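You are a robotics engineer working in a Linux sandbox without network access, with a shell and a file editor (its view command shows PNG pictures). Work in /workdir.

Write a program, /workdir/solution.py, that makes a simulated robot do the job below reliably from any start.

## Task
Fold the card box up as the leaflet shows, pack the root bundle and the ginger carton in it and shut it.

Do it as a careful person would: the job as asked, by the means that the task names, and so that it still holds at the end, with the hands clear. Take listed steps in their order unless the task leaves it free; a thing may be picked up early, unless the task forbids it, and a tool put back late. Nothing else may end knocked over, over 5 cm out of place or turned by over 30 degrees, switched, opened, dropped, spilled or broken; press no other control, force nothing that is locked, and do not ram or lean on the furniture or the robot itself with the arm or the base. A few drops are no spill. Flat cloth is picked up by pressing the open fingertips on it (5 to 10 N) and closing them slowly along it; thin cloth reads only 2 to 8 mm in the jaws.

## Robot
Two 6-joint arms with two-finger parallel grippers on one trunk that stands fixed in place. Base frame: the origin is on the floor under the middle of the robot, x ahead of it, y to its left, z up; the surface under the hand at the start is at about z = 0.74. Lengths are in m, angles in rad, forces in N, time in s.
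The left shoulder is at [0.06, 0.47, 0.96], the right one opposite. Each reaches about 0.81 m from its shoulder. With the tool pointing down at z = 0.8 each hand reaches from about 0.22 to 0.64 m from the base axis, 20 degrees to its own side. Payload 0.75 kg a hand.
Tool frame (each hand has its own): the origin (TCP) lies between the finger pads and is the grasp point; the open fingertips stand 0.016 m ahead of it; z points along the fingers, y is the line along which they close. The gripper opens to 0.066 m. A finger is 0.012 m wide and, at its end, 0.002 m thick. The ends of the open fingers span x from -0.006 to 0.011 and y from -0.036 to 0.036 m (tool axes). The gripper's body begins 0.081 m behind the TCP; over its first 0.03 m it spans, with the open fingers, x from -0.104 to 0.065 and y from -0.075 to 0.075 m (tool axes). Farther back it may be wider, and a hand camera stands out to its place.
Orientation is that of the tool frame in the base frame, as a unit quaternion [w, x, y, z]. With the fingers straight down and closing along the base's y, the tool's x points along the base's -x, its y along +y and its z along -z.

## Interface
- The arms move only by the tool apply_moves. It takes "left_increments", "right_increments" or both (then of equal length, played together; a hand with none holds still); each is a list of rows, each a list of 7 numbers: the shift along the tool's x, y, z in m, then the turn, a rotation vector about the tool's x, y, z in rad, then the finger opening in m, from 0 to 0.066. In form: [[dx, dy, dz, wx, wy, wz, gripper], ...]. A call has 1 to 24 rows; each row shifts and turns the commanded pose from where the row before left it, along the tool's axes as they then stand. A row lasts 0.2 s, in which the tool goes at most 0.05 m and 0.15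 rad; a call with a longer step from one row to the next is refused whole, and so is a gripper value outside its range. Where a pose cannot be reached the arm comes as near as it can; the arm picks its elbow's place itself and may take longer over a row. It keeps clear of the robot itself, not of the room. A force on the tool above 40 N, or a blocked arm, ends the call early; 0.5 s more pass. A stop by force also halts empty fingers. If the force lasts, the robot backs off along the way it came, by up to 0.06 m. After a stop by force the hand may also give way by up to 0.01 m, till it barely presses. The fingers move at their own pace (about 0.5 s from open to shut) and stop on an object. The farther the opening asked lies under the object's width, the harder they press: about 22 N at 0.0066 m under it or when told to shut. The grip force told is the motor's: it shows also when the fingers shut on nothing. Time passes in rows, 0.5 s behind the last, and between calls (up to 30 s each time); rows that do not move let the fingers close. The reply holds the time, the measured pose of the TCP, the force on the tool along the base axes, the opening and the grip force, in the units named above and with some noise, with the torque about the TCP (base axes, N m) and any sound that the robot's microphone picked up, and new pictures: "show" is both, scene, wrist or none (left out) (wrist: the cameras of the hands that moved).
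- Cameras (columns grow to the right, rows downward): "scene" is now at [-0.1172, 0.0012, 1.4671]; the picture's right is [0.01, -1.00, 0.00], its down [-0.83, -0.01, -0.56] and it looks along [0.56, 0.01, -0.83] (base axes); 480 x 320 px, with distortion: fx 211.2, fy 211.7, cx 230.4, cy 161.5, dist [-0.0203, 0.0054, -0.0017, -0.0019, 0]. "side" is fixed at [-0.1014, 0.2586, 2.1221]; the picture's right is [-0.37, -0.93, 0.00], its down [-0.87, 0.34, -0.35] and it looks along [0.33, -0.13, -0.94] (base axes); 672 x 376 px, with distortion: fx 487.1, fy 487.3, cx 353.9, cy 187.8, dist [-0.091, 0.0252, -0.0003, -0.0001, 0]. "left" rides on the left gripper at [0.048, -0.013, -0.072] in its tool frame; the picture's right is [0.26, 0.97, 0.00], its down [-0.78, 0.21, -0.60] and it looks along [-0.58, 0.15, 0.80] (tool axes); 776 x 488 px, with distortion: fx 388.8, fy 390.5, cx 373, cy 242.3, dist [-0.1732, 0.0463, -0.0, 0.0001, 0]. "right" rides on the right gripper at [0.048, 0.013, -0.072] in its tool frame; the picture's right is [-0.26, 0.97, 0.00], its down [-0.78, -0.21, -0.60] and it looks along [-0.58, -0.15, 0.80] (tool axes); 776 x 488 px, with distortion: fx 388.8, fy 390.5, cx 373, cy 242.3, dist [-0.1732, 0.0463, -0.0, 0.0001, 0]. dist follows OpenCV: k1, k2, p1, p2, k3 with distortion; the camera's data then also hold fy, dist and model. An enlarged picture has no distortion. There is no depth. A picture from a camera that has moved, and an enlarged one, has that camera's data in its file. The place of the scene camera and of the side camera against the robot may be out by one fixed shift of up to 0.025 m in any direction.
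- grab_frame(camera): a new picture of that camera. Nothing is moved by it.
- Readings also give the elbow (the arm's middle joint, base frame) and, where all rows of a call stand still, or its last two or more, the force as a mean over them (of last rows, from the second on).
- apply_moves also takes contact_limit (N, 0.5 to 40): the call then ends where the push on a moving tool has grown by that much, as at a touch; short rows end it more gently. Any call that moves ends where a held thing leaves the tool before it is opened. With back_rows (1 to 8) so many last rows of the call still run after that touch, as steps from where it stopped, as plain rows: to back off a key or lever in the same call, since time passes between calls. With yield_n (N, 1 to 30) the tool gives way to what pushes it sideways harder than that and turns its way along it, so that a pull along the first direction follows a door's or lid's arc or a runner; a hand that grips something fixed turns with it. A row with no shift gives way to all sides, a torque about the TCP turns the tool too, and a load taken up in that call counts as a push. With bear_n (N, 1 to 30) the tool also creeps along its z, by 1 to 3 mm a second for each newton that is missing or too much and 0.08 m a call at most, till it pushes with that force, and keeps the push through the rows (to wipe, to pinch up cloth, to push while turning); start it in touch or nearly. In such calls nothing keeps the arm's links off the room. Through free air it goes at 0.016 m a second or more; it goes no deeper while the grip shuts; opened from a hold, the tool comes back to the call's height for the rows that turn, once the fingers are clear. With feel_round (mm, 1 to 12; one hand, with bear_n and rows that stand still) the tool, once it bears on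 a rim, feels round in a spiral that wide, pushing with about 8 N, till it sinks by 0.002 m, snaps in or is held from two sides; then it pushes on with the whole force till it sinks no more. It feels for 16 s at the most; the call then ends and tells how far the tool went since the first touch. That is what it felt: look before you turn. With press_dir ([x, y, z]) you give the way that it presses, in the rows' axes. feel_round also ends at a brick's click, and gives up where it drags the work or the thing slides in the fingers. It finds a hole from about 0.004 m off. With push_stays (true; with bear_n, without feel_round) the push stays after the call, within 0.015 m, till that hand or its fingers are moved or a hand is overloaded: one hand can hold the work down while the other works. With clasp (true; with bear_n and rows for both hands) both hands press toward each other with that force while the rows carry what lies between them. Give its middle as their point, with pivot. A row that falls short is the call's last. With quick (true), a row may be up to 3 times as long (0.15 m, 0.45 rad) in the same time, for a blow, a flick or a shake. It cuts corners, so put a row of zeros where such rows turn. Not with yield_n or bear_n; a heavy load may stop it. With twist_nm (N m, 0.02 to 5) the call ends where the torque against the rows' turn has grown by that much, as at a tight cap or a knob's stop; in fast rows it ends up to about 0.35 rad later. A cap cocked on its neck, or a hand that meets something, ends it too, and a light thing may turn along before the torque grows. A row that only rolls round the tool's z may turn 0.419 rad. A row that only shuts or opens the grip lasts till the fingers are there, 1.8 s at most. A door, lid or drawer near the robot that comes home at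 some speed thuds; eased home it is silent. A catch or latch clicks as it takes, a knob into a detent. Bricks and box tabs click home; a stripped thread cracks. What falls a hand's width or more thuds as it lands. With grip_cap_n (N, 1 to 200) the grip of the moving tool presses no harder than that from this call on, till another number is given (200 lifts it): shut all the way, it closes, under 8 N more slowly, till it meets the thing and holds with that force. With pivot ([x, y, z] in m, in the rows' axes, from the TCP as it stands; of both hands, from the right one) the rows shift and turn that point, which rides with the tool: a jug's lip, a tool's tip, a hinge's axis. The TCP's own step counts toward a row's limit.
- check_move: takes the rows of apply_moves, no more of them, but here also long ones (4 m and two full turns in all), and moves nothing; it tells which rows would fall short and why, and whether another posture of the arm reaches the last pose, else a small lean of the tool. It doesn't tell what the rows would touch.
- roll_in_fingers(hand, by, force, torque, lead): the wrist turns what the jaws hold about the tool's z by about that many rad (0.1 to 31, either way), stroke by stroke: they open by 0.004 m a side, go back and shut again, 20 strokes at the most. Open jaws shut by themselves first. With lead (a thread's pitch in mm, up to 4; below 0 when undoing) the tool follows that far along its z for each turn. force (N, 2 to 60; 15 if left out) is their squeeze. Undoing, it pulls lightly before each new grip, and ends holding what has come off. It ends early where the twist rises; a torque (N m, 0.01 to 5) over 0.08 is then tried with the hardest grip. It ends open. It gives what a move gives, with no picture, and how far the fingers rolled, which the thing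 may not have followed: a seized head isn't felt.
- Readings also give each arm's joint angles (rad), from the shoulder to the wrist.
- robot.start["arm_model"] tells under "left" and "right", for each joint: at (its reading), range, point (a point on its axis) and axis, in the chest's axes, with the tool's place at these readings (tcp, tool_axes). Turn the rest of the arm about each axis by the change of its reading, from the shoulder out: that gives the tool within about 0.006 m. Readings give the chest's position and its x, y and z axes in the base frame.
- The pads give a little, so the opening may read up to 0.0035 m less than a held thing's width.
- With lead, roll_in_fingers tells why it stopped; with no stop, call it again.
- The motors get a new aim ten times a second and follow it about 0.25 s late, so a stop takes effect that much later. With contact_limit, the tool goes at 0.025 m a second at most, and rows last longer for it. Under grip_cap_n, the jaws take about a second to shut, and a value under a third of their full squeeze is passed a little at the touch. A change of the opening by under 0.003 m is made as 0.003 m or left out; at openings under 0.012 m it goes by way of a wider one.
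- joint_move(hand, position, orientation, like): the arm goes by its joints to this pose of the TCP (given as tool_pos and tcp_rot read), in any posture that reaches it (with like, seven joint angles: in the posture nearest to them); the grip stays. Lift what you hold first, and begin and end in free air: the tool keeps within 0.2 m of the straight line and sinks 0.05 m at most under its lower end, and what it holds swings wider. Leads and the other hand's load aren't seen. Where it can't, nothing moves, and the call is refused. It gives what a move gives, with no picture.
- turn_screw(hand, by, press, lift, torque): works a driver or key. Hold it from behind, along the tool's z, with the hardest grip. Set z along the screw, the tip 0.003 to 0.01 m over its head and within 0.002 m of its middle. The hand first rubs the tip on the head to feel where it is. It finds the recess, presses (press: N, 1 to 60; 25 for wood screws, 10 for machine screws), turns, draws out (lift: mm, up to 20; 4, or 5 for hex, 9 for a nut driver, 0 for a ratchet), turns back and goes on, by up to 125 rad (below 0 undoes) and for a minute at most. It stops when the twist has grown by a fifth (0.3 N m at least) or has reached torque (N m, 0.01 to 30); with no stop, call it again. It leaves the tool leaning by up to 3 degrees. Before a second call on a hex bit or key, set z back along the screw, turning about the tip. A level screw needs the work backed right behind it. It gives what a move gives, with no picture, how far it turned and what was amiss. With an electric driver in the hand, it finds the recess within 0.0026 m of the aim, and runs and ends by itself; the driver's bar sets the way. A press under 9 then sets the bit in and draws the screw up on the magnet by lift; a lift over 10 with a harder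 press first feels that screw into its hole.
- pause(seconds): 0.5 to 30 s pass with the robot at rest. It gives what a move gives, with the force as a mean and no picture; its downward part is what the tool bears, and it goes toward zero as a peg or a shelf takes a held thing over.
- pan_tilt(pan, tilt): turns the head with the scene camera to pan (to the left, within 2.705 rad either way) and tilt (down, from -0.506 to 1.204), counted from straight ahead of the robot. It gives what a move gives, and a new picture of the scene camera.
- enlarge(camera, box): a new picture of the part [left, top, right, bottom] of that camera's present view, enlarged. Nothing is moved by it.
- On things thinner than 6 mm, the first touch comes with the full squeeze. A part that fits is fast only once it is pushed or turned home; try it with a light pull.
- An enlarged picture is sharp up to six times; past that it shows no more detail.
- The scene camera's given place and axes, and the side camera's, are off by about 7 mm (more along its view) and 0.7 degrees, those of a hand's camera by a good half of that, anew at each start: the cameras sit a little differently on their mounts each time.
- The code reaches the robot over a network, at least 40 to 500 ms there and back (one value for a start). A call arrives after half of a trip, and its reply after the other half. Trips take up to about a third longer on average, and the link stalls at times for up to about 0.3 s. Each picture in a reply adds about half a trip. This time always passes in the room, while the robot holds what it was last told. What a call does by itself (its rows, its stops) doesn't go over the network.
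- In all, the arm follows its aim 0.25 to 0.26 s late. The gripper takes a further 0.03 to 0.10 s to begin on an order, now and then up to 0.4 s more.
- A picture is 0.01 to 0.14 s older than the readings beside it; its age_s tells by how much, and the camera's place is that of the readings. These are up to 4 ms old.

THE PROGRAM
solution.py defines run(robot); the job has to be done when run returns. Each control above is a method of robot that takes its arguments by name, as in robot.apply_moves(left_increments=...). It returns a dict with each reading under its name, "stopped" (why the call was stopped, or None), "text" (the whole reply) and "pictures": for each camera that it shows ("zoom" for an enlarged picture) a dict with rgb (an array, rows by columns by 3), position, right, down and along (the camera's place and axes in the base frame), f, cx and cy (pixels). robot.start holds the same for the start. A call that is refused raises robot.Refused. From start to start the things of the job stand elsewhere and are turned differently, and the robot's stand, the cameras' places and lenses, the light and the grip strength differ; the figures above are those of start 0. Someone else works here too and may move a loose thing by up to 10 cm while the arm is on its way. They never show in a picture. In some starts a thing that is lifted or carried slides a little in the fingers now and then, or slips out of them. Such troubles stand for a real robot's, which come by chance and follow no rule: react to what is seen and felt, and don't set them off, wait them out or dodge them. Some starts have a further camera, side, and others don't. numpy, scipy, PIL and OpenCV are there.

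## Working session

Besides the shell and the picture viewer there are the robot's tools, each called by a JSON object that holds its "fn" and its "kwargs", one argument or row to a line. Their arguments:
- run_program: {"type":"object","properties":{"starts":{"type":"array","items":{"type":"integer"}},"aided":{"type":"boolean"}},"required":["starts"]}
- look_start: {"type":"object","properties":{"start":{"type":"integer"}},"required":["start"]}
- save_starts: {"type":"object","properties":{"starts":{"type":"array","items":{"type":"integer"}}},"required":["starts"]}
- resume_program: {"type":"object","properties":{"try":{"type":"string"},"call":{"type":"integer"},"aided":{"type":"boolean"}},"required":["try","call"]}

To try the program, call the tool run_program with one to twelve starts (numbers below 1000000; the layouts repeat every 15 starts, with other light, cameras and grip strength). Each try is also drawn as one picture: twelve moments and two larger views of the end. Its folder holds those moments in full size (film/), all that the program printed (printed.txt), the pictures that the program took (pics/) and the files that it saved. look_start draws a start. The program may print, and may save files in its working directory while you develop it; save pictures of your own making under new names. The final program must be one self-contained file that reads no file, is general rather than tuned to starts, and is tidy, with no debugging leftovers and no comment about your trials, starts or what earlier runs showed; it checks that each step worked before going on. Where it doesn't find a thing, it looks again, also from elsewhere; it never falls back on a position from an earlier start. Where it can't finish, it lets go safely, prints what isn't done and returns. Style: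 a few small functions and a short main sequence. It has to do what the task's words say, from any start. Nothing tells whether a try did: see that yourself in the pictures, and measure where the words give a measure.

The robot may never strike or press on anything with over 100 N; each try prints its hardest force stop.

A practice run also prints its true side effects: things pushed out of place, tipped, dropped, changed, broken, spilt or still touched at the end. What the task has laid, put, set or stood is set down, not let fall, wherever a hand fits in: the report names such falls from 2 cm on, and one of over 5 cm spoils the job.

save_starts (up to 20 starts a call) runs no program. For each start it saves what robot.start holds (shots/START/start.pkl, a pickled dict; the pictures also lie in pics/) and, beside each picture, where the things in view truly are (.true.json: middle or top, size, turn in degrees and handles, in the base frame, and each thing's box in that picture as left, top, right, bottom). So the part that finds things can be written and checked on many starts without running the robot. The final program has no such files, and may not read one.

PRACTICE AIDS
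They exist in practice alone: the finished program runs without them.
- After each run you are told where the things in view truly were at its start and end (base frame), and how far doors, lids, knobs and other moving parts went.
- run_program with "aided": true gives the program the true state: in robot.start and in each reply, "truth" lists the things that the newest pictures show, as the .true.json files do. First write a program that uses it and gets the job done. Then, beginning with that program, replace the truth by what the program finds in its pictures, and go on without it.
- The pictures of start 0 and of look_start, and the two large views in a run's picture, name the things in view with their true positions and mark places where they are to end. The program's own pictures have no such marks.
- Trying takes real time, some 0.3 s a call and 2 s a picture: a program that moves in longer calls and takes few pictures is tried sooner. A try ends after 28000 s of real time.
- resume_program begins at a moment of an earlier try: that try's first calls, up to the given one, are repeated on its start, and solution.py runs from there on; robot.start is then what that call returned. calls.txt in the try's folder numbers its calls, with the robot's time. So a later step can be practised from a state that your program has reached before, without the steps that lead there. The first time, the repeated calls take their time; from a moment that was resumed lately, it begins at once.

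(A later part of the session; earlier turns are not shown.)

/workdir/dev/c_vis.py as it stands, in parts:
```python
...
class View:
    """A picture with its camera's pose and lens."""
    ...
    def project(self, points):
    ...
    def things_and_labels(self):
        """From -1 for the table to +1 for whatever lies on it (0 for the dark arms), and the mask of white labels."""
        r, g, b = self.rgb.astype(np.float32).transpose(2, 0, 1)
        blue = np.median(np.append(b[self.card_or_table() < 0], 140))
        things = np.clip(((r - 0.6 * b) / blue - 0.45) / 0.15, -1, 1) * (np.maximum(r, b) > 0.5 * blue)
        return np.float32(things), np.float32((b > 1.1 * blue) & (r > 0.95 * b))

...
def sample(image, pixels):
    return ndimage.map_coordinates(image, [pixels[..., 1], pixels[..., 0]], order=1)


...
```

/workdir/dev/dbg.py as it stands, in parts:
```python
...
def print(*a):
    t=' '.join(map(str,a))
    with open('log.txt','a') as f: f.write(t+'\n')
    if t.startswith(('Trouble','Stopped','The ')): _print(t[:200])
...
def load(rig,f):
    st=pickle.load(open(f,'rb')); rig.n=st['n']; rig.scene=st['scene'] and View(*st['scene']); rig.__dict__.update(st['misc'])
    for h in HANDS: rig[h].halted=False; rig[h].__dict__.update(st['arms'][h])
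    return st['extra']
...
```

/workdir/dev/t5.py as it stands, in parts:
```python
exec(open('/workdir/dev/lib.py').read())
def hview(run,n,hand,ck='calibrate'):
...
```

```bash
cd /workdir; cat dev/h_items.py dev/h_lid.py dev/h_steps.py dev/dbg.py dev/e27.py
```

```text
# ---------------------------------------------------------------- the two items

ITEM_GRIP = 0.010           # height of the fingertips over an item's foot
PLACES_IN_BOX = {"left": 31, "right": -31}


def hand_for(item, others):
    """The hand on an item's side; near the middle, the one that the other item leaves free."""
    return "left" if item[1] > np.clip(sum(other[1] for other in others), -0.1, 0.1) else "right"


def grasp_axes(arm, point, yaw):
    """Tool axes with the jaws across an item: as upright as the reach allows, and clear of the leaflet."""
    x, y, _ = point - shoulder(arm.hand)
    lean = turn(unit(vec(y, -x, 0)) * np.clip((np.hypot(x, y) - 0.55) * 6, 0, 0.7))

    def cost(R):
        q = arm.joints(point, R)
        return (99 if q is None else abs(q[5])) + 200 * intrusion(point, R)

    return min((lean @ attitude(np.degrees(yaw) + flip, 0, 0) for flip in (0, 180)), key=cost)


def find_items(rig, box, count):
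    """Poses of so many items on the table."""
    park(rig)
    items = []
    for view in overviews(rig):
        for item in search_items(view, box, vec(0.4, 0)):
            if all(np.linalg.norm((item - known)[:2]) > 0.06 for known in items):
                items.append(item)
        if len(items) >= count:
            break
    return items[:count]


def take(rig, hand, box, item):
    """Look at an item from close by, and pick it up where it lies then."""
    point = vec(item[0], item[1], TABLE + ITEM_GRIP)
    x, y, _ = point - shoulder(hand)
    rig.travel(hand, *look_pose(rig[hand], point, np.degrees(np.arctan2(y, x)), 0, 0, 0.23), OPEN)
    seen = search_items(hand_view(rig, hand)[0], box, item)
    seen = [pose for pose in seen if np.linalg.norm((pose - item)[:2]) < 0.03]
    note(rig, "item %s seen %s" % (item, seen))
    if not seen:
        raise Failed("the item is no longer where it was")
    point[:2] = seen[0][:2]
    come_down(rig, hand, point, grasp_axes(rig[hand], point, seen[0][2]), OPEN)
    rig.set_grip(hand, 0.0, rows=3)
    check_item(rig, hand)


def check_item(rig, hand):
    note(rig, "item w %.3f" % rig[hand].width)
    if not 0.04 < rig[hand].width < 0.056:
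        raise Failed("the item is not in the %s hand" % hand)


def carry_item(rig, hand, route):
    """Carry what the hand holds along some poses, and set it down at the last. It is never let go in the air."""
    try:
        for tip, R in route[:-1]:
            rig.move(hand, tip, R, step=0.02)
            check_item(rig, hand)
    except Failed:
        if rig[hand].width > 0.04:
            tip, R = rig[hand].pose()
            rig.follow({hand: rig[hand].line(vec(tip[0], tip[1], TABLE + ITEM_GRIP), R, step=0.005)}, contact_limit=12)
        raise
    rig.move(hand, *route[-1], push=-UP * 2, step=0.012)
    check_item(rig, hand)
    rig.set_grip(hand, rig[hand].width + 0.008)
    go_up(rig, hand)


def out_of_the_way(item):
    return abs(item[1]) > 0.44 and item[0] > 0.26


def set_aside(rig, box, item, others):
    """Put an item where the folding has no need of the table."""
    hand = hand_for(item, others)
    take(rig, hand, box, item)
    tip, R = rig[hand].aim
    spots = [vec(x + 0.15 * np.hypot(*R[:2, 2]), y * SIDE[hand], tip[2]) for x, y in ((0.34, 0.49), (0.27, 0.56), (0.4, 0.56))]
    spot = max(spots, key=lambda spot: min([0.12] + [np.linalg.norm((spot - other)[:2]) for other in others]))
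    swing = np.subtract(*(np.arctan2(*(p - shoulder(hand))[1::-1]) for p in (spot, tip)))
    lift = UP * (0.03 if any(other[1] * SIDE[hand] > 0.1 for other in others) else 0.013)
    carry_item(rig, hand, [(tip + lift, R), (spot + lift, about(2, swing) @ R), (spot, about(2, swing) @ R)])


def clear_table(rig, box):
    """Move both items out to the sides."""
    for _ in range(7):
        items = sorted(find_items(rig, box, 2), key=lambda item: (out_of_the_way(item), -abs(item[1])))
        if len(items) < 2:
            raise Failed("only %d of the two items can be seen" % len(items))
        if out_of_the_way(items[0]):
            return
        attempt(rig, set_aside, box, items[0], items[1:])
    raise Failed("the items could not be put aside")


def put_in(rig, box, item, free):
    """Lay an item into a free half of the box."""
    hand = hand_for(item, [])
    take(rig, hand, box, item)
    tip, R = rig[hand].aim
    place = box.at(PLACES_IN_BOX[hand if hand in free else free[0]], 4, 1.5) + UP * ITEM_GRIP
    beside, along = box.at(150 * SIDE[hand], 0, 22), facing(box, 180, 0)
    carry_item(rig, hand, [(tip + UP * 0.013, R), (beside, along), (beside + UP * 0.045, along),
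                           (place + UP * 0.056, along), (place, along)])


def packed(rig, box):
    """The halves of the box in which a label is seen from above."""
    rig.travel("left", *look_pose(rig["left"], box.at(0, -15, 22), -90, 0, 0, 0.3), OPEN)
    view = hand_view(rig, "left")[0]
    park(rig)
    labels = view.things_and_labels()[1]
    shares = {half: sample(labels, view.project(placed(box.pose, LABEL + vec(x, 4, 3) / 1000))).mean()
              for half, x in PLACES_IN_BOX.items()}
    note(rig, "labels %s" % shares)
    return [half for half in shares if shares[half] > 0.3]


def pack(rig, box):
    """Put both items into the box."""
    free = list(HANDS)
    for _ in range(7):
        survey(rig, box)
        if not attempt(rig, keep_at, box, PACKING, "left", "+", -10, 0):
            continue
        items = find_items(rig, box, len(free))
        if not items:
            break
        attempt(rig, put_in, box, items[0], free)
        park(rig)
        free = sorted(set(HANDS) - set(packed(rig, box)))
        if not free:
            return
    raise Failed("%d of the two items did not get into the box" % len(free))


# ---------------------------------------------------------------- the lid

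def raise_back(rig, hand, box, seconds=15):
    """With the lower finger behind the lid, stand the back wall up and begin the lid's own crease."""
    def pose(t, force):
        back, lid = (np.interp(t, range(4), values) for values in ([3, 45, 89, 90], [0, 8, 10, 36]))
        bent, R = box.bent({"back": back, "lid": lid}), facing(box, 180, np.interp(t, [0, 2], [55, 52]), 90 * SIDE[hand])
        return low_finger(bent.at(0, 254, -1.5, "lid"), R), R, OPEN, bent.frame("lid")[0][:, 2] * force

    for first in range(3):
        rig.follow({hand: [pose(t, 1.5) for t in first + np.linspace(0, 1, 9)[1:]]})
        note(rig, "back", hand, box)
    wait(rig, seconds)
    rig.follow({hand: [pose(t, 0) for t in np.linspace(3, 1, 13)[1:]]})
    rig.move(hand, rig[hand].aim[0] + box.frame("base")[0][:, 1] * 0.04)


def tuck_wings(rig, box):
    """The flat backs of the closed fingers press both wings in by their free edges, and take the lid along."""
    def pose(hand, back, lid, pressed, away):
        s = "+" if hand == "left" else "-"
        wing = box.angles["wing" + s] + pressed * (96 - box.angles["wing" + s])
        R, out = facing(box, 180, 61), box.frame("base")[0][:, 0] * SIGN[s]
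        R = turn(np.cross(out, R[:, 2]) * np.radians(28)) @ R
        edge = box.bent({"back": back, "lid": lid, "wing" + s: wing}).at(SIGN[s] * 112.3, 234, -1.5, "wing" + s)
        return edge + out * away + R[:, 2] * 0.011 + R[:, 1] * np.sign(R[:, 1] @ out) * 0.0075, R, 0.0, np.zeros(3)

    back, lid = box.angles["back"], box.angles["lid"]
    stages = [(back, lid, 0, 0.03), (back, lid, 0, 0.002), (back + 3, lid + 2, 1, 0), (75, max(lid, 28), 1, 0),
              (88, max(lid, 36), 1, 0), (90, 48, 1, 0), (90, 60, 1, 0)]
    for hand in HANDS:
        tip, R = pose(hand, *stages[0])[:2]
        rig.set_grip(hand, 0.0)
        rig.jump(hand, tip + vec(0.04, 0.1 * SIDE[hand], 0.04), R, near=vec(0, 0, 0, 1, -1, 0))
    confirm(rig, box)
    rig.follow({hand: rig[hand].line(pose(hand, *stages[0])[0], step=0.03) for hand in HANDS})
    for a, b in zip(stages, stages[1:]):
        rig.follow({hand: [pose(hand, *stage) for stage in np.linspace(a, b, 9)[1:]] for hand in HANDS})
        for hand in HANDS: note(rig, "tuck", hand, box)
    rig.follow({hand: rig[hand].line(rig[hand].aim[0] + vec(0, 0.06 * SIDE[hand], 0.03), rows=5) for hand in HANDS})


def press_lid(rig, box):
    """Push the lid down. Where its flap stalls on the front wall, draw the lid back a little to let it in."""
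    hand, R, back = "right", facing(box, -120, 25), box.frame("base")[0][:, 1]

    def pose(angle, force=0, drawn=0):
        point = box.bent({"lid": angle}).at(0, 240, -1.5, "lid")
        return point + UP * low_corner(R) + back * drawn, R, 0.0, -UP * force

    come_down(rig, hand, pose(box.angles["lid"] - 4)[0], R, 0.0, box)
    rig.follow({hand: [pose(angle) for angle in np.linspace(min(box.angles["lid"], 78), 80, 10)]})
    note(rig, "lid", hand, box)
    if rig[hand].pose()[0][2] > pose(77)[0][2]:
        rig.follow({hand: [pose(77, 0, drawn) for drawn in np.linspace(0, 0.014, 8)] + [pose(82, 0, 0.012)] * 3})
        note(rig, "drawn", hand, box)
        if rig[hand].pose()[0][2] > pose(78)[0][2]:
            raise Failed("the lid's flap does not go in")
    rig.follow({hand: [pose(angle) for angle in np.linspace(82, 91, 6)] + [pose(91, 2)] * 2})
    note(rig, "lid", hand, box)
    wait(rig, 10)
    if rig[hand].pose()[0][2] > pose(88)[0][2]:
        raise Failed("the lid does not go right down")


# ---------------------------------------------------------------- the leaflet's steps

FOR_FRONT, FOR_WINGS = vec(0.36, 0.06, np.pi), vec(0.485, 0.0, np.pi / 2)
FOR_FLAP, FOR_BACK = vec(0.35, 0.17, np.pi), vec(0.36, 0.09, np.pi)
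PACKING, SHUTTING = vec(0.36, 0.0, np.pi / 2), vec(0.43, 0.0, np.pi / 2)


def keep_at(rig, box, goal, hand, side, along, tilt):
    """Where the box is not at its place, bring it there by a side wall."""
    if not near(box.pose, goal, 0.02, 6):
        watch(box, "side" + side)
        Hold(rig, hand, box, side, along, facing(box, 180, tilt)).bring(goal).let_go()
        survey(rig, box)


def keep_lid_away(rig, box):
    """Bring the box back to where its sides and ears are folded, should it have left that place."""
    s = max("+-", key=lambda s: box.angles["side" + s])
    if box.angles["side" + s] > 60:
        keep_at(rig, box, LID_AWAY, HAND_AT[s], s, 0, 8)
    elif not near(box.pose, LID_AWAY, 0.02, 6):
        place_blank(rig, box)


def side_up(rig, box, s):
    hand, side = HAND_AT[s], "side" + s
    keep_lid_away(rig, box)
    if box.angles[side] < 20:
        nip_up(rig, hand, box, side, SIGN[s] * 0.045, 0.048, across(box, hand, 0, 90))
        survey(rig, box)
    watch(box, side)
    press_on(rig, other(hand), box.at(-SIGN[s] * 5, 0, 1.5), across(box, other(hand), 27, 90), box)
    scoop = Scoop(rig, hand, box, side, 0.048, -90 * SIDE[hand])
    scoop.into_gap()
    scoop.fold(143, 28)
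    box.angles.update({"front ear" + s: -6, "back ear" + s: -6})


def ear_in(rig, box, end, s):
    hand, k = HAND_AT[s], SIGN[s]
    keep_lid_away(rig, box)
    watch(box, end + " ear" + s, "side" + s)
    if end == "back":
        press_on(rig, other(hand), box.at(-k * 15, -68, 1.5), facing(box, -k * 110, 19, k * 120), box)
        fold_ear(rig, hand, box, "back ear" + s, 154, 18)
    else:
        press_on(rig, other(hand), box.at(-k * 40, 118, 1.5), facing(box, -k * 90, 27, k * 90), box)
        fold_ear(rig, hand, box, "front ear" + s, 152, 3)


def front_up(rig, box):
    watch(box, "side+")
    hold = Hold(rig, "right", box, "+", 0, facing(box, 180, 13)).bring(FOR_FRONT)
    R = facing(box, 0, 48, 90)
    if box.angles["front"] < 15:
        hold.carry(pitch=-6.5)
        come_down(rig, "left", low_finger(box.at(0, -192, -1.5), R, 0.032) + UP * 0.002, R, 0.032)
        rig.move("left", low_finger(box.at(0, -168, -1.5), R, 0.032) + UP * 0.001)
    else:
        come_down(rig, "left", box.at(0, -195, 18), R, 0.0)
    hold.let_go()
    watch(box, "inner", "front")
    press_on(rig, "right", box.at(3, 18, 1.5), facing(box, 155, 23, -30))
    raise_front(rig, "left", box)


def front_over(rig, box):
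    keep_at(rig, box, FOR_FRONT, "right", "+", 0, 13)
    watch(box, "inner", "front", "top")
    press_on(rig, "right", box.at(3, 18, 1.5), facing(box, 155, 23, -30), box)
    roll_over(rig, "left", box)


def tabs_home(rig, box):
    """Press on the top of the front wall till both tabs have clicked."""
    for x in (0, 40, -40):
        if rig.clicks < 2:
            press_on(rig, "left", box.at(x, -73, 49.5), facing(box, 0, 20, 90), box, force=10)
            wait(rig, 1)
            go_up(rig, "left")


def wing_up(rig, box, s):
    holder, k = HAND_AT[s], SIGN[s]
    watch(box, "side" + "+-"[s == "+"], "wing" + s)
    hold = Hold(rig, holder, box, "+-"[s == "+"], 30, facing(box, 180, 12)).bring(FOR_WINGS)
    hold.carry(pitch=6.5)
    scoop = Scoop(rig, other(holder), box, "wing" + s, 0.0403, 90 * k)
    scoop.under_lifted()
    hold.let_go()
    press_on(rig, holder, box.at(0, 205, 1.5), facing(box, -90 * k, 27, 90 * SIDE[holder]))
    scoop.fold(112, 2)


def flap_up(rig, box):
    watch(box, "side+", "flap")
    hold = Hold(rig, "left", box, "+", 30, facing(box, 180, 12)).bring(FOR_FLAP)
    hold.carry(pitch=6.5)
    scoop = Scoop(rig, "right", box, "flap", 0.0397, 180)
    scoop.under_lifted()
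    hold.let_go()
    press_on(rig, "left", box.at(0, 160, 1.5), facing(box, 0, 20, 120))
    scoop.fold(162, 22)


def back_up(rig, box):
    watch(box, "side+")
    hold = Hold(rig, "left", box, "+", 28, facing(box, 180, 8)).bring(FOR_BACK)
    hold.carry(pitch=6.5)
    Scoop(rig, "right", box, "flap", 0.0, 180).under_lifted()
    hold.let_go()
    press_on(rig, "left", box.at(76.6, -30, 48), facing(box, 0, 38, 90))
    raise_back(rig, "right", box)


def wings_in(rig, box):
    keep_at(rig, box, SHUTTING, "left", "+", -10, 0)
    watch(None)
    tuck_wings(rig, box)


def fold(rig, box, hoped, slack, action, *arguments):
    """Do a step, and do it again, till the camera shows its creases within so many degrees of the angles hoped for."""
    for _ in range(5):
        attempt(rig, action, box, *arguments)
        survey(rig, box, hoped)
        short = [crease for crease in hoped if box.angles[crease] < hoped[crease] - slack]
        if not short:
            return
        print("The %s stands at only %.0f degrees." % (short[0], box.angles[short[0]]))
    raise Failed("the %s does not stay folded" % short[0])


def sides_up(rig, box):
    for s in "+-":
        fold(rig, box, {"side" + s: 86}, 7, side_up, s)


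def ears_in(rig, box):
    for end, hoped, slack in (("back", 90, 8), ("front", 86, 14)):
        for s in "+-":
            fold(rig, box, {end + " ear" + s: hoped}, slack, ear_in, end, s)


def front_wall(rig, box):
    fold(rig, box, {"front": 43, "top": 48}, 18, front_up)
    rig.clicks = 0
    for _ in range(5):
        attempt(rig, front_over if box.angles["front"] < 80 else tabs_home, box)
        if rig.clicks >= 2:
            box.angles.update(LOCKED)
        survey(rig, box, {"front": 90} if rig.clicks >= 2 else {"front": 90, "top": 82, "inner": 98})
        if box.angles["front"] < 80:
            rig.clicks = 0
        if rig.clicks >= 2:
            break
    if box.angles["front"] < 80:
        raise Failed("the front wall does not lock")
    box.angles.update(LOCKED)


def wings_and_flap(rig, box):
    for s in "-+":
        fold(rig, box, {"wing" + s: 55}, 15, wing_up, s)
    fold(rig, box, {"flap": 103}, 12, flap_up)


def back_wall(rig, box):
    fold(rig, box, {"back": 46, "lid": 18}, 11, back_up)


def shut(rig, box):
    survey(rig, box)
    fold(rig, box, {"back": 90, "lid": 61, "wing+": 88, "wing-": 88}, 14, wings_in)
    for _ in range(4):
        felt_shut = attempt(rig, press_lid, box)
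        survey(rig, box, {"lid": 91})
        if felt_shut and box.angles["lid"] > 80:
            return
    raise Failed("the lid does not stay shut")


STEPS = [("find the box", calibrate), ("put the two items aside", clear_table), ("lay the flat box ready", place_blank),
         ("fold the sides up", sides_up), ("fold the ears in", ears_in), ("roll the front wall over", front_wall),
         ("fold the lid's wings and flap", wings_and_flap), ("fold the back wall up", back_wall),
         ("pack the root bundle and the ginger carton", pack), ("shut the lid", shut)]


def run(robot):
    rig, box = Rig(robot), Box(np.zeros(3))
    for number, (_, step) in enumerate(STEPS):
        try:
            park(rig)
            step(rig, box)
        except Failed as trouble:
            withdraw(rig)
            attempt(rig, go_aside, HANDS)
            print("Stopped, because %s. Not done: %s." % (trouble, "; ".join(name for name, _ in STEPS[number:])))
            return
    print("The box is folded, packed and shut.")


import pickle, os, sys
np.set_printoptions(precision=4, suppress=True, linewidth=170)
_print=print; _log=[]
def print(*a):
    t=' '.join(map(str,a))
    with open('log.txt','a') as f: f.write(t+'\n')
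    if t.startswith(('Trouble','Stopped','The ')): _print(t[:200])
def ncalls(rig): return getattr(rig,'n',0)
_call=Rig.call
def _counted(self,control,**a):
    self.n=ncalls(self)+1; r=_call(self,control,**a)
    for t in r.get('truth',[]):
        tr=self.__dict__.setdefault('tr',dict(angles={}))
        if t['name']=='card box': tr['pose']=vec(*t['centre'][:2],np.radians(t['yaw']))
        if t['name'][9:] in NAMES: tr['angles'][NAMES[t['name'][9:]]]=t['now']
    if r.get('stopped'): print('   STOPPED',self.n,r['stopped'][:150])
    for l in r['text'].split('\n'):
        if not l.startswith(('left','right','time_s','chest','head','stops so far','stopped')) and 'f, cx and cy' not in l and l.strip() not in ('','taken'): print('   TEXT',self.n,l[:260])
    return r
Rig.call=_counted
def save(rig,name,**extra):
    st=dict(arms={h:a.__dict__ for h,a in rig.arms.items()},extra=extra,n=ncalls(rig),scene=rig.scene and (rig.scene.picture,rig.scene.position,rig.scene.axes),misc={k:getattr(rig,k) for k in ('clicks','tr','off') if hasattr(rig,k)})
    pickle.dump(st,open(name+'.pkl','wb')); print('CHECKPOINT',name,'call',ncalls(rig))
def load(rig,f):
    st=pickle.load(open(f,'rb')); rig.n=st['n']; rig.scene=st['scene'] and View(*st['scene']); rig.__dict__.update(st['misc'])
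    for h in HANDS: rig[h].halted=False; rig[h].__dict__.update(st['arms'][h])
    return st['extra']
def short(n): return ''.join(w[0] for w in n[9:].split()) if n[9:]!='lid' else 'lid'
def truth(rig,tag='',cam='scene'):
    r=rig.call('grab_frame',camera=cam); T=r.get('truth',[])
    print(tag,'#%d'%ncalls(rig),'t',r.get('time_s'),{short(t['name']):t['now'] for t in T if 'now' in t and abs(t['now'])>0.4},[(t['centre'],t['yaw'],t['tilt']) for t in T if t['name']=='card box'])
def snap(rig,P,m=0.12): zoom_on(rig,np.array([P]),m)
def ang(rig):
    T=rig.reply.get('truth',[])
    old=rig.__dict__.setdefault('old',{}); new={short(t['name']):t['now'] for t in T if 'now' in t and abs(t['now']-old.get(short(t['name']),0))>0.7}
    old.update(new); return ' '.join('%s=%.0f'%kv for kv in new.items())
def watch(box,*skip): pass
def note(rig,tag='',h=None,box=None):
    s=''
    if h:
        a=rig[h]; e=(a.pose()[0]-a.aim[0])*1000; B=about(2,-box.pose[2])
        s='%s err %s F %s w %.1f'%(h[0],np.round(B@e,1),np.round(B@a.force),a.width*1000)
    print(tag,'#%d'%ncalls(rig),s,ang(rig))
NAMES={'right side':'side+','left side':'side-','right front ear':'front ear+','left front ear':'front ear-','right back ear':'back ear+','left back ear':'back ear-','front wall':'front','wall top':'top','inner wall':'inner','back wall':'back','lid':'lid','lid flap':'flap','right lid wing':'wing+','left lid wing':'wing-'}

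HELP=False
_look=look; _zoom=zoom_on
def zoom_on(rig,*a):
    rig.last=_zoom(rig,*a); return rig.last
def look(rig,box,hoped=None):
    f=_look(rig,box,hoped); tr=getattr(rig,'tr',{}); v=rig.last; who=sys._getframe(1).f_code.co_name
    pickle.dump(dict(view=(v.picture,v.position,v.axes),pose=box.pose,angles=box.angles,hoped=hoped,tr=tr,who=who,off=getattr(rig,'off',0)),open('look%03d.pk'%ncalls(rig),'wb'))
    if 'pose' not in tr or 'truth' not in rig.reply:
        print('LOOK #%d'%ncalls(rig),who,f and (f.pose.round(3),{k:round(f.angles[k]) for k in hoped or {}})); return f
    if not hasattr(rig,'off'): return f
    t=Box(tr['pose']+rig.off,{**box.angles,**{k:tr['angles'].get(k,(hoped or {})[k]) for k in hoped or {}}})
    ok=bool(f) and near(f.pose,t.pose,0.004,1.6) and all(abs(f.angles[k]-t.angles[k])<6 for k in hoped or {})
    if not ok or 'back ear+' in (hoped or {}) or 'flap' in (hoped or {}): print('LOOK #%d'%ncalls(rig),who,'ok' if ok else 'BAD',t.pose.round(3),f and np.r_[(f.pose-t.pose)[:2]*1000,np.degrees(wrap(f.pose[2]-t.pose[2]))].round(1),' '.join('%s=%.0f(%s)'%(k,t.angles[k],f and round(f.angles[k])) for k in hoped or {}))
    return f if ok or not HELP else t
def wrapped(step):
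    def go(rig,box):
        step(rig,box)
        if step is calibrate and hasattr(rig,'tr'):
            rig.off=np.r_[(box.pose-rig.tr['pose'])[:2],0]; print('OFF',rig.off*1000,np.degrees(wrap(box.pose[2]-rig.tr['pose'][2])))
        save(rig,step.__name__,pose=box.pose,angles=box.angles); print('  t',rig.reply.get('time_s'))
    return go
STEPS=[(n,wrapped(s)) for n,s in STEPS]; ORDER='calibrate clear_table place_blank sides_up ears_in front_wall wings_and_flap back_wall pack shut'.split()
def resumed(robot,folder,name,last='shut'):
    rig=Rig(robot); d=load(rig,'/workdir/runs/%s/%s.pkl'%(folder,name)); box=Box(d['pose'],d['angles'])
    for n,s in STEPS[ORDER.index(name)+1:ORDER.index(last)+1]: park(rig); s(rig,box)
_ci=check_item
def check_item(rig,hand):
    v,q=hand_view(rig,hand); pickle.dump(dict(view=(v.picture,v.position,v.axes),pose=rig[hand].pose(),hand=hand,truth=[t for t in rig.reply.get('truth',[]) if t['name'] in ('root bundle','ginger carton')],off=getattr(rig,'off',0)),open('held%03d.pk'%ncalls(rig),'wb'))
    _ci(rig,hand)
```

```bash
cd /workdir; for s in 15 19 22 26 29; do echo "== $s"; grep -n "item\|labels" runs/051_start$s/log.txt | cut -c1-200; done
```

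```text
== 15
6:item [0.4181 0.3353 2.5174] seen [array([0.417 , 0.333 , 2.5103])] #45  
7:item w 0.049 #49  
8:item w 0.048 #51  
9:item w 0.048 #53  
10:item w 0.048 #55  
11:item [ 0.3723 -0.3305 -2.5817] seen [array([ 0.3722, -0.3297, -2.5835])] #63  
12:item w 0.048 #67  
13:item w 0.048 #69  
14:item w 0.048 #71  
15:item w 0.048 #73  
119:item [ 0.3403 -0.4924 -3.0904] seen [array([ 0.3405, -0.4923, -3.0529])] #397  
120:item w 0.000 #401  
121:Trouble: the item is not in the right hand
122:labels {'left': np.float32(0.0), 'right': np.float32(0.0)} #409  
123:item [0.3417 0.4926 2.952 ] seen [array([0.3409, 0.4899, 2.9377])] #414  
124:item w 0.048 #418  
125:item w 0.048 #420  
126:item w 0.048 #422  
127:item w 0.048 #424  
128:item w 0.048 #426  
129:item w 0.048 #428  
130:labels {'left': np.float32(0.76209146), 'right': np.float32(0.0)} #435  
131:item [ 0.4312 -0.5024 -3.1032] seen [array([ 0.4321, -0.5022, -3.0469])] #439  
132:item w 0.048 #443  
133:item w 0.048 #445  
134:item w 0.048 #447  
135:item w 0.048 #449  
136:item w 0.048 #451  
137:item w 0.048 #453  
138:labels {'left': np.float32(0.75613016), 'right': np.float32(0.68623227)} #460  
== 19
6:item [ 0.3976 -0.3661 -2.5127] seen [array([ 0.3985, -0.3669, -2.4509])] #43  
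7:item w 0.048 #47  
8:item w 0.048 #49  
9:item w 0.048 #51  
10:item w 0.048 #53  
11:item [0.4454 0.3399 2.7723] seen [array([0.4446, 0.3363, 2.7372])] #60  
12:item w 0.000 #64  
13:Trouble: the item is not in the left hand
14:item [0.4454 0.24   2.8454] seen [array([0.4434, 0.2358, 2.7815])] #72  
15:item w 0.049 #76  
16:item w 0.049 #78  
17:item w 0.049 #80  
18:item w 0.049 #82  
122:item [ 0.3416  0.4932 -2.867 ] seen [array([ 0.3397,  0.4895, -2.886 ])] #433  
123:item w 0.048 #437  
124:item w 0.048 #439  
125:item w 0.048 #441  
126:item w 0.048 #443  
127:item w 0.048 #445  
128:item w 0.048 #447  
129:labels {'left': np.float32(0.7202838), 'right': np.float32(0.0)} #454  
130:item [ 0.3372 -0.4888 -2.943 ] seen [array([ 0.339 , -0.4915, -2.8657])] #458  
131:item w 0.049 #462  
132:item w 0.049 #464  
133:item w 0.049 #466  bw=45
134:item w 0.049 #468  
135:item w 0.049 #470  
136:item w 0.049 #472  
137:labels {'left': np.float32(0.74164313), 'right': np.float32(0.66745234)} #479  
== 22
6:item [ 0.3873 -0.3881  3.0035] seen [array([ 0.3864, -0.3862,  3.0316])] #43  
7:item w 0.048 #47  
8:item w 0.048 #49  
9:item w 0.048 #51  
10:item w 0.048 #53  
11:item [0.4402 0.3394 2.0062] seen [array([0.44  , 0.3374, 2.0149])] #60  
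12:item w 0.049 #64  
13:item w 0.049 #66  
14:item w 0.048 #68  
15:item w 0.048 #70  
124:item [ 0.341  -0.4899  2.6898] seen [array([ 0.3405, -0.489 ,  2.7096])] #418  
125:item w 0.000 #422  
126:Trouble: the item is not in the right hand
127:labels {'left': np.float32(0.0), 'right': np.float32(0.0)} #430  
128:item [ 0.4014 -0.5312  2.6968] seen [array([ 0.402 , -0.5311,  2.7004])] #434  
129:item w 0.048 #438  
130:item w 0.048 #440  
131:item w 0.048 #442  
132:item w 0.048 #444  
133:item w 0.048 #446  
134:item w 0.048 #448  
135:labels {'left': np.float32(0.0), 'right': np.float32(0.7060013)} #455  
136:item [0.3393 0.492  2.4181] seen [array([0.3398, 0.4899, 2.4318])] #459  
137:item w 0.049 #463  
138:item w 0.049 #465  
139:item w 0.049 #467  bw=44
140:item w 0.049 #469  
141:item w 0.048 #471  
142:item w 0.048 #473  
143:labels {'left': np.float32(0.6890265), 'right': np.float32(0.6950401)} #480  
== 26
6:item [0.3824 0.4376 1.3189] seen [array([0.3808, 0.4352, 1.3188])] #45  
7:item w 0.049 #49  
8:item w 0.049 #51  
9:item w 0.049 #53  
10:item w 0.049 #55  
11:item [ 0.5202 -0.3356 -2.6079] seen [array([ 0.5184, -0.3339, -2.5951])] #62  
12:item w 0.000 #66  
13:Trouble: the item is not in the right hand
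14:item [ 0.4408 -0.3609 -2.6598] seen [array([ 0.4408, -0.3604, -2.5996])] #74  
15:item w 0.048 #78  
16:item w 0.048 #80  
17:item w 0.048 #82  
18:item w 0.048 #84  
121:item [ 0.3438 -0.4926 -2.9767] seen [array([ 0.3432, -0.4918, -2.939 ])] #417  
122:item w 0.048 #421  
123:item w 0.048 #423  
124:item w 0.048 #425  
125:item w 0.048 #427  
126:item w 0.048 #429  
127:item w 0.048 #431  
128:labels {'left': np.float32(0.0), 'right': np.float32(0.7287056)} #438  
129:item [0.3423 0.4901 1.4916] seen [array([0.3409, 0.4878, 1.4911])] #442  rbe=89
130:item w 0.049 #446  
131:item w 0.049 #448  
132:item w 0.049 #450  ls=89
133:item w 0.049 #452  
134:item w 0.049 #454  
135:item w 0.049 #456  
136:labels {'left': np.float32(0.75856066), 'right': np.float32(0.80347824)} #463  
== 29
6:item [ 0.3228  0.4323 -2.7733] seen [array([ 0.3218,  0.4306, -2.7889])] #45  
7:item w 0.000 #49  
8:Trouble: the item is not in the left hand
9:item [ 0.459  -0.3438  2.6275] seen [array([ 0.4584, -0.3421,  2.6329])] #57  
10:item w 0.048 #61  
11:item w 0.048 #63  
12:item w 0.048 #65  
13:item w 0.048 #67  
117:item [ 0.3383 -0.4853  2.2493] seen [array([ 0.3386, -0.4846,  2.2367])] #401  
118:item w 0.048 #405  
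119:item w 0.048 #407  
120:item w 0.048 #409  
121:item w 0.048 #411  
122:item w 0.048 #413  
123:item w 0.048 #415  
124:labels {'left': np.float32(0.0), 'right': np.float32(0.69338)} #422  
125:item [ 0.3976  0.4443 -2.7133] seen [array([ 0.3976,  0.4434, -2.7247])] #426  
126:item w 0.048 #430  
127:item w 0.048 #432  
128:item w 0.048 #435  ls=89
129:item w 0.048 #437  
130:item w 0.048 #439  
131:item w 0.048 #441  
132:labels {'left': np.float32(0.81007695), 'right': np.float32(0.71859086)} #448  
```

```bash
cd /workdir; grep -n -B28 -A14 "stands at only" runs/051_start22/log.txt | cut -c1-170; ls runs/051_start22 | head -30; cat runs/051_start22/printed.txt | head -40
```

```text
8-item w 0.048 #49  
9-item w 0.048 #51  
10-item w 0.048 #53  
11-item [0.4402 0.3394 2.0062] seen [array([0.44  , 0.3374, 2.0149])] #60  
12-item w 0.049 #64  
13-item w 0.049 #66  
14-item w 0.048 #68  
15-item w 0.048 #70  
16-CHECKPOINT clear_table call 75
17-  t None
18-CHECKPOINT place_blank call 103
19-  t None
20-nipped #108 r err [ 1.4 -1.1 -1. ] F [14. -8. 18.] w 57.8 
21-raised #109 r err [ 1.6 -1.1 -1.3] F [15. -7. 18.] w 57.5 rs=11
22-raised #111 r err [ 1.1 -0.9 -1.1] F [15. -7. 15.] w 56.9 rs=17
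23-raised #113 r err [ 1.1 -0.6 -1.4] F [15. -6. 17.] w 56.2 rs=24
24-free #115  rs=6
25-touch #125 r err [ 0.6 -0.2 -0.2] F [  9. -11.  13.] w 65.3 
26-under #126 r err [ 1.3 -0.8 -1.8] F [  6.  -2. -10.] w 66.0 rs=10
27-sweep #127 r err [ 0.6 -1.9 -0.9] F [ 18. -10.  15.] w 65.8 rs=139 rfe=-6 rbe=-6
28-free #130  rs=86 rfe=-9 rbe=-9
29-nipped #138 l err [-1.8 -1.2 -1.4] F [-9. -5.  8.] w 57.6 
30-raised #139 l err [-2.4 -1.1 -2.2] F [-13.  -7.  15.] w 52.3 ls=10
31-free #141  ls=0 lbe=1
32-touch #151 l err [-0.5  0.4 -1.2] F [-6. -6. 10.] w 65.7 
33-under #152 l err [-5.   2.2 -3.1] F [ -8.  -3. -11.] w 66.0 
34-sweep #153 l err [ 0.1 -5.3 -4.9] F [-8. -7.  8.] w 66.0 
35-free #156  
36:The side- stands at only 4 degrees.
37-nipped #164 l err [-0.8 -1.2 -1.8] F [-1.  1. 17.] w 57.6 
38-raised #165 l err [-1.  -1.3 -2. ] F [-14.  -8.  16.] w 57.2 ls=11
39-raised #167 l err [-0.7 -1.  -1.9] F [-13.  -6.  14.] w 56.6 ls=16
40-raised #169 l err [-1.8 -1.1 -1.9] F [-14.  -7.  17.] w 54.0 ls=24
41-free #171  ls=6
42-touch #181 l err [-0.4 -1.5 -1.3] F [ -4. -11.  11.] w 65.7 
43-under #182 l err [-1.2 -0.9 -2.1] F [ -4.  -1. -11.] w 66.0 ls=9
44-sweep #183 l err [ 0.3 -0.8  1.2] F [-12.  -9.  11.] w 65.7 ls=135 lfe=-1 lbe=-1
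45-free #186  ls=82
46-CHECKPOINT sides_up call 189
47-  t None
48-pinched #196 r err [ 0.  -1.2 -1.1] F [-9.  8.  9.] w 1.8 rs=91
49-ear #197 r err [0.9 6.2 0.8] F [ 8. -7.  2.] w 2.2 rbe=147 rs=88 bw=-1
50-free #200  rbe=88 bw=0 rs=86
back_wall.pkl
calibrate.pkl
calls.txt
clear_table.pkl
ears_in.pkl
film
film.png
front_wall.pkl
held047.pk
held049.pk
held051.pk
held053.pk
held064.pk
held066.pk
held068.pk
held070.pk
held422.pk
held438.pk
held440.pk
held442.pk
held444.pk
held446.pk
held448.pk
held463.pk
held465.pk
held467.pk
held469.pk
held471.pk
held473.pk
log.txt
The side- stands at only 4 degrees.
Trouble: the item is not in the right hand
The box is folded, packed and shut.
```

```bash
cd /workdir; cat dev/t5.py | head -30; cat dev/lib.py; cat > dev/t9.py <<'E'
import sys,glob,pickle
sys.path.insert(0,'/workdir/dev')
from lib import *
fs=['runs/051_start15/held049.pk','runs/051_start15/held401.pk','runs/051_start15/held426.pk','runs/051_start15/held449.pk','runs/051_start19/held064.pk','runs/051_start29/held049.pk']
ims=[]
for f in fs:
    d=pickle.load(open(f,'rb')); im=np.ascontiguousarray(d['view'][0]['rgb']).copy(); cv2.putText(im,f[5:],(10,25),0,0.7,(255,255,0),2); ims.append(im)
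cv2.imwrite('/tmp/m.png',np.vstack([np.hstack(ims[i:i+2]) for i in (0,2,4)])[...,::-1])
E
python3 dev/t9.py
```

```text
exec(open('/workdir/dev/lib.py').read())
def hview(run,n,hand,ck='calibrate'):
    st=pickle.load(open('/workdir/runs/%s/%s.pkl'%(run,ck),'rb')); err=st['arms'][hand]['errors']
    view=View(pic('/workdir/runs/%s/pics/%03d_%s.png'%(run,n,hand)))
    place, axes = camera_mount(hand)
    R = Rotation.from_matrix(view.axes @ axes.T).as_matrix()
    q = inverse(hand, view.position - R @ place, R)
    return View(view.picture, *camera_pose(hand, q, err)), Box(st['extra']['pose'],st['extra']['angles'])
if __name__=='__main__':
    fs=sorted(glob.glob('/workdir/runs/048_start2/pics/*left.png')); print([f[-12:] for f in fs])
    n=int(fs[9][-12:-9]); v,box=hview('048_start2',n,'left'); item=vec(0.468,0.432,1.7279)
    colours,labels=v.things_and_labels()
    for cell in (0.002,0.004):
        scores, poses = search(v, colours, lambda pose: [placed(pose, ITEM)], np.radians(np.arange(0, 180, 3)), item, cell)
        m=np.linalg.norm(poses[:,:2]-item[:2],axis=1)<0.04; k=np.where(m,scores,-1).argmax(); print(cell,scores[k],poses[k],sample(labels, v.project(placed(poses[k], LABEL))).mean())
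    im=v.rgb[...,::-1].copy()
    for p in v.project(placed(poses[k],ITEM)): cv2.circle(im,tuple(np.int32(p)),3,(0,0,255),-1)
    cv2.imwrite('/tmp/a.png',np.hstack([im,np.uint8(np.dstack([colours*127+127]*3))]))
import glob,json,pickle,time,sys
for f in sorted(glob.glob('/workdir/dev/[a-h]_*.py')): exec(compile(open(f).read(),f,'exec'))
np.set_printoptions(precision=4, suppress=True, linewidth=170)
def pic(f):
    d=json.load(open(f[:-4]+'.json')); d['rgb']=cv2.imread(f)[...,::-1].copy(); return d
def drawn(view,box,scale=2):
    im=cv2.resize(view.rgb[...,::-1].copy(),None,fx=scale,fy=scale,interpolation=cv2.INTER_CUBIC); e=Edges(view,box)
    for p,t in zip(e.pixels,e.on_table): cv2.circle(im,tuple(np.int32(((p+.5)*scale-.5)*8)),8,(0,0,255) if t else (0,255,0),-1,shift=3)
    return im
```

View /tmp/m.png

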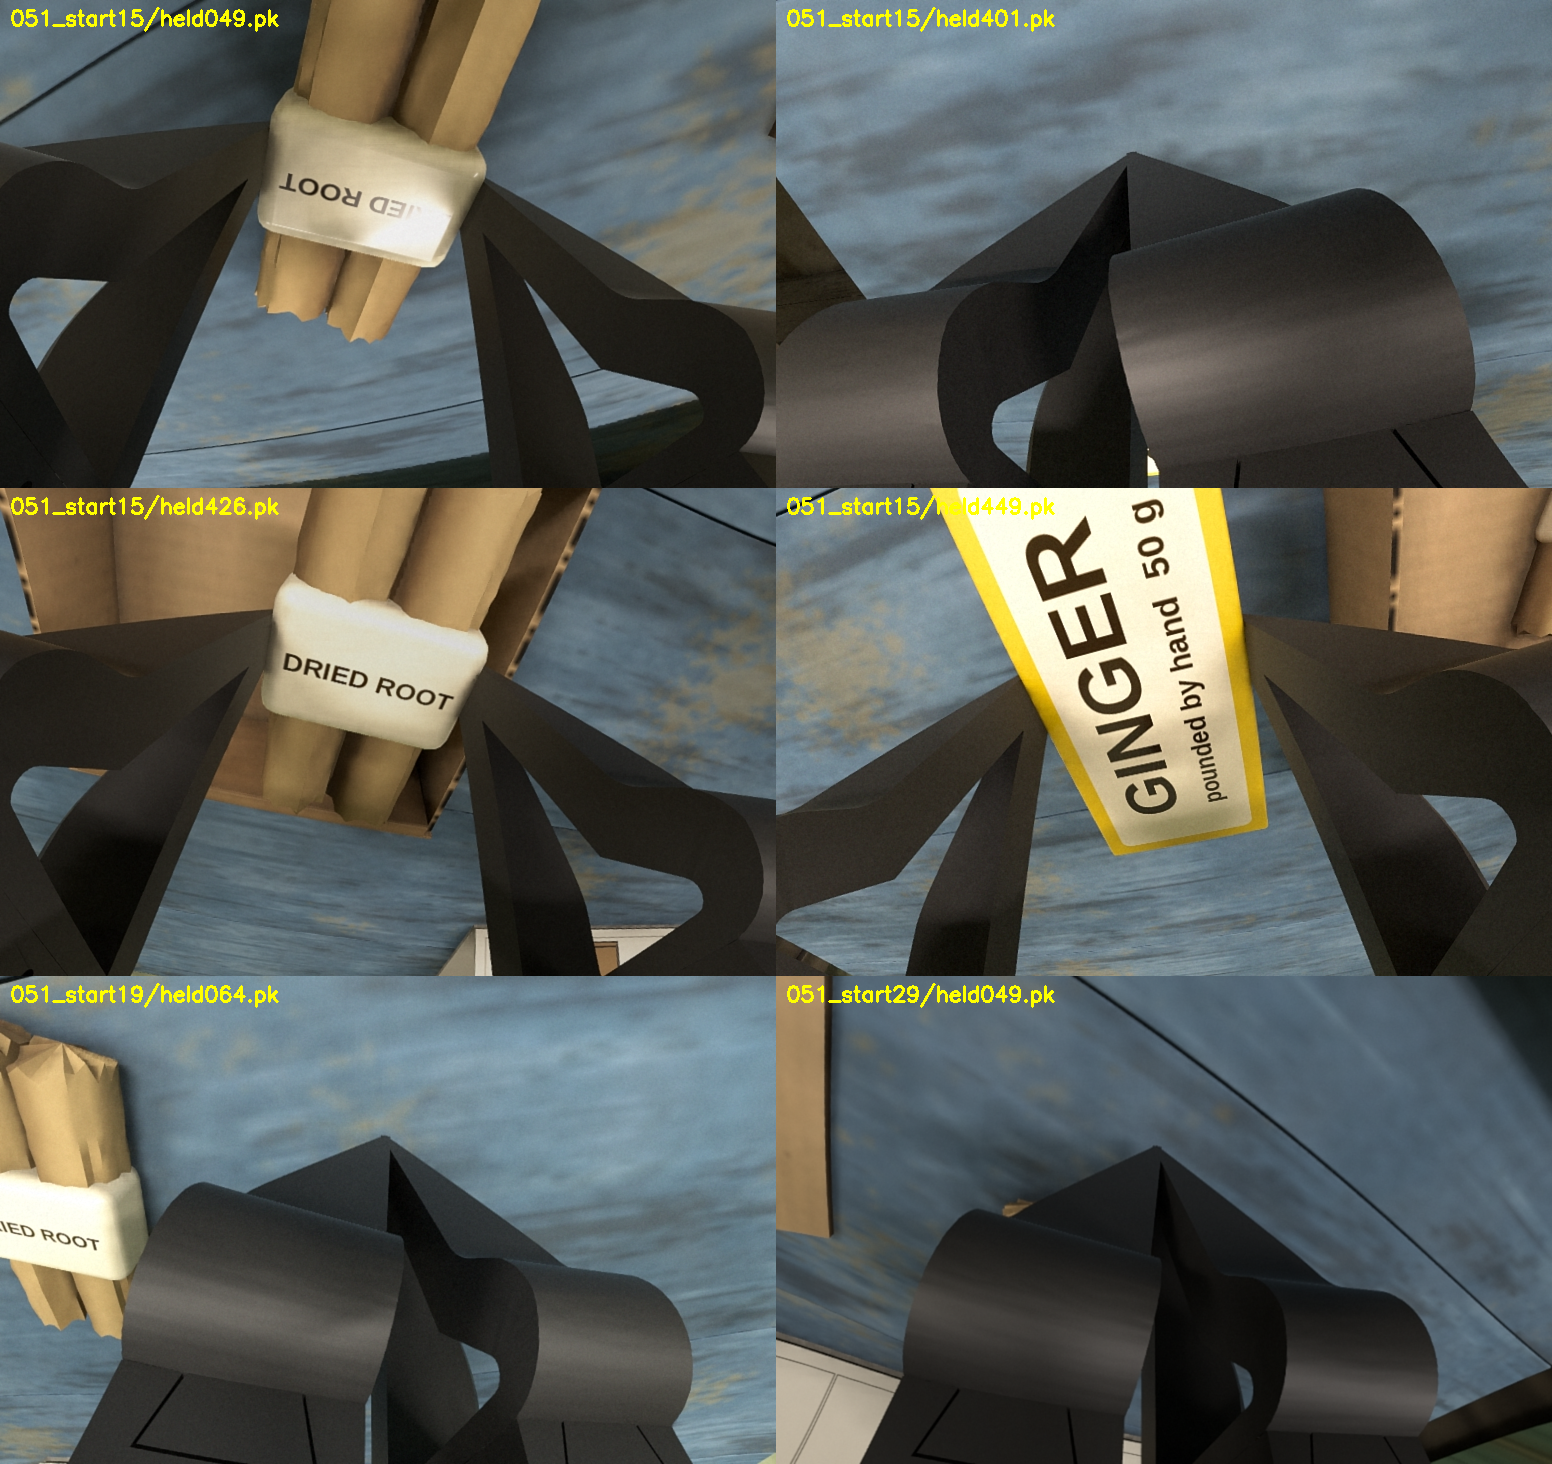

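```bash
cd /workdir; cat > dev/t9.py <<'E'
import sys,glob,pickle
sys.path.insert(0,'/workdir/dev')
from lib import *
def overhang(view,tip,R):
    ways = np.arange(0.0, 0.12, 0.001)
    lines = tip + np.array([[(-x, y, -0.009) for y in (-0.012, 0, 0.012)] for x in ways]) @ R.T
    shown = sample(view.things_and_labels()[0], view.project(lines)).mean(1) > -0.3
    return 0.055 - ways[np.argmin(shown)]
for run in sorted(glob.glob('runs/051_*')):
    out=[]
    for f in sorted(glob.glob(run+'/held*.pk')):
        d=pickle.load(open(f,'rb')); tip,R=d['pose']; v=View(*d['view'])
        ts=[t for t in d['truth'] if np.linalg.norm(np.array(t['centre'])-tip)<0.05]
        if not ts: out.append('%s:--(%.0f)'%(f[-6:-3],overhang(v,tip,R)*1000)); continue
        t=min(ts,key=lambda t:np.linalg.norm(np.array(t['centre'])-tip)); o=R.T@(np.array(t['centre'])+d['off']-tip)*1000
        out.append('%s%s:%.0f(%.0f),%.0f,t%.0f'%(t['name'][0],f[-6:-3],o[0],overhang(v,tip,R)*1000,o[2],t['tilt']))
    print(run[9:],' '.join(out))
E
python3 dev/t9.py
```

```text
start15 r049:-3(8),-1,t0 r051:-4(7),-1,t0 r053:-5(8),-1,t0 r055:-6(7),-1,t0 g067:1(2),2,t0 g069:1(1),1,t0 g071:0(2),1,t1 g073:0(2),1,t0 401:--(23) r418:6(7),0,t0 r420:6(7),0,t0 r422:3(7),1,t0 r424:3(7),0,t1 r426:2(4),1,t1 r428:2(55),0,t0 g443:-3(-2),1,t0 g445:-4(-2),1,t0 g447:0(-2),0,t1 g449:0(-2),0,t0 g451:1(-3),0,t0 g453:0(-40),-0,t1
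start17 r047:-0(5),-1,t0 r049:-0(4),-0,t1 r051:0(5),-0,t1 r053:-0(5),-1,t0 g064:7(2),1,t0 g066:6(21),-0,t0 g068:6(25),2,t0 g070:7(52),2,t0 g403:7(28),1,t0 g405:6(40),0,t0 g407:5(0),-0,t0 g409:5(0),-1,t0 g411:5(1),1,t0 g413:5(19),0,t0 r428:-0(6),0,t0 r430:-0(6),0,t0 r432:-1(7),2,t1 r434:-1(7),1,t0 r436:-1(2),3,t0 r438:-0(-37),1,t0
start19 g047:6(0),0,t0 g049:5(-2),-0,t0 g051:9(0),1,t0 g053:8(1),1,t0 064:--(8) r076:4(8),0,t0 r078:4(5),-0,t0 r080:8(7),2,t0 r082:7(8),1,t0 r437:-7(6),0,t0 r439:-7(5),0,t0 r441:-2(5),-1,t1 r443:-2(6),-1,t1 r445:-1(1),-1,t0 r447:-0(55),-1,t0 g462:8(2),2,t0 g464:8(0),2,t0 g466:3(2),2,t0 g468:2(2),2,t1 g470:0(2),3,t1 g472:1(-29),3,t0
start20 g050:2(1),1,t0 g052:2(1),1,t0 g054:0(1),3,t1 g056:-0(1),2,t0 g393:3(38),1,t0 g395:3(2),1,t0 g397:4(1),-1,t1 g399:5(2),-0,t1 g401:4(1),-1,t1 g403:5(-30),-1,t1 r418:-2(3),-2,t0 r420:-2(3),-2,t0 r422:1(5),-1,t0 r424:0(5),-1,t0 r426:-1(3),-1,t0 r428:-1(53),-1,t0
start21 g049:5(0),-1,t0 g051:4(-1),-1,t1 g053:5(0),-0,t1 g055:4(42),-1,t0 g367:5(25),1,t0 g369:5(1),-0,t0 g371:4(38),1,t1 g373:4(42),-0,t1 g375:4(2),-0,t1 g377:5(-42),1,t0 r392:-1(7),-1,t0 r394:-1(11),-0,t0 r396:-0(5),-0,t0 r398:-0(6),-0,t0 r400:-1(3),-1,t1 r402:0(-46),-1,t0
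start22 g047:0(26),1,t0 g049:1(1),1,t0 g051:-0(2),1,t0 g053:0(2),1,t0 r064:-2(9),-1,t0 r066:-1(7),-1,t0 r068:0(11),1,t1 r070:0(11),1,t0 422:--(14) g438:0(0),1,t0 g440:-0(0),0,t0 g442:2(0),-1,t0 g444:2(1),-1,t1 g446:2(1),-0,t1 g448:2(-26),0,t0 r463:-0(10),-1,t0 r465:0(9),-2,t0 r467:-2(9),-0,t0 r469:-1(9),-1,t0 r471:1(3),5,t3 r473:2(-63),5,t1
start24 g047:-0(-1),2,t0 g049:-1(-2),1,t0 g051:0(-1),2,t1 g053:-0(-1),3,t0 r064:-2(9),-2,t0 r066:-1(9),-2,t1 r068:-2(8),-2,t1 r070:-2(10),-1,t0 g393:1(-1),3,t0 g395:-0(-1),1,t0 g397:0(0),2,t0 g399:1(0),1,t0 g401:-1(1),2,t0 g403:-1(-23),2,t0 r418:-2(8),-2,t0 r420:-2(8),-2,t0 r422:-2(8),-2,t0 r424:-1(8),-2,t0 r426:-1(3),-2,t0 r428:-1(7),-3,t0
start25 g049:4(-3),-1,t0 g051:4(-3),-2,t1 g053:4(-2),-1,t1 g055:3(-2),-0,t0 r066:1(7),1,t0 r068:1(6),-0,t0 r070:2(6),2,t0 r072:1(7),1,t0 g409:4(1),1,t0 g411:4(-1),0,t0 g413:3(0),1,t0 g415:3(1),0,t0 g417:3(0),1,t0 g419:3(-35),1,t0 r434:3(7),1,t0 r436:2(7),1,t0 r438:2(8),0,t0 r440:2(8),1,t0 r442:1(3),0,t0 r444:2(-37),-0,t0
start26 r049:-1(9),-0,t0 r051:-1(8),-1,t0 r053:-1(8),0,t0 r055:-1(9),-0,t0 066:--(30) g078:2(-1),2,t0 g080:1(-1),1,t0 g082:3(0),1,t1 g084:2(0),2,t0 g421:4(3),2,t0 g423:5(3),2,t0 g425:5(3),1,t0 g427:4(3),1,t0 g429:5(3),1,t0 g431:4(-32),1,t0 r446:-0(9),-1,t0 r448:-0(7),-1,t0 r450:-0(9),-0,t0 r452:-1(9),-1,t0 r454:-0(2),-0,t0 r456:0(55),-1,t0
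start28 r049:-1(9),-1,t0 r051:-1(8),-1,t0 r053:-0(9),-1,t1 r055:-0(10),-1,t1 g066:4(-2),-1,t0 g068:4(-3),-3,t1 g070:6(-3),-1,t1 g072:6(-3),-0,t0 g385:7(1),1,t0 g387:7(0),0,t0 g389:7(2),-0,t0 g391:6(2),-0,t0 g393:6(2),-1,t0 g395:5(-42),-0,t0 r410:2(9),1,t0 r412:1(9),1,t0 r414:2(10),1,t0 r416:2(10),0,t0 r418:2(6),1,t0 r420:3(-47),1,t0
start29 049:--(7) g061:6(-31),1,t0 g063:6(-24),0,t1 g065:5(2),1,t1 g067:6(2),1,t0 g405:2(1),4,t0 g407:2(0),3,t0 g409:2(1),2,t1 g411:2(1),2,t1 g413:2(2),2,t1 g415:2(-29),2,t0 r430:-2(5),0,t0 r432:-1(5),-0,t0 r435:-1(5),1,t1 r437:-0(5),0,t1 r439:-1(6),2,t1 r441:-1(55),0,t0
start38 g045:1(0),1,t0 g047:1(-1),0,t1 g049:1(-1),1,t1 g051:1(0),1,t0 r062:1(5),-1,t0 r064:2(5),-0,t0 r066:5(6),0,t0 r068:5(6),0,t0 r384:5(7),1,t0 r386:4(6),1,t0 r388:2(7),0,t0 r390:3(7),0,t1 r392:2(6),-0,t0 r394:3(-36),-0,t1 g409:5(1),0,t0 g411:6(1),-0,t0 g413:7(4),-1,t0 g415:6(4),-1,t1 g417:7(1),-1,t1 g419:7(-30),-0,t0
```

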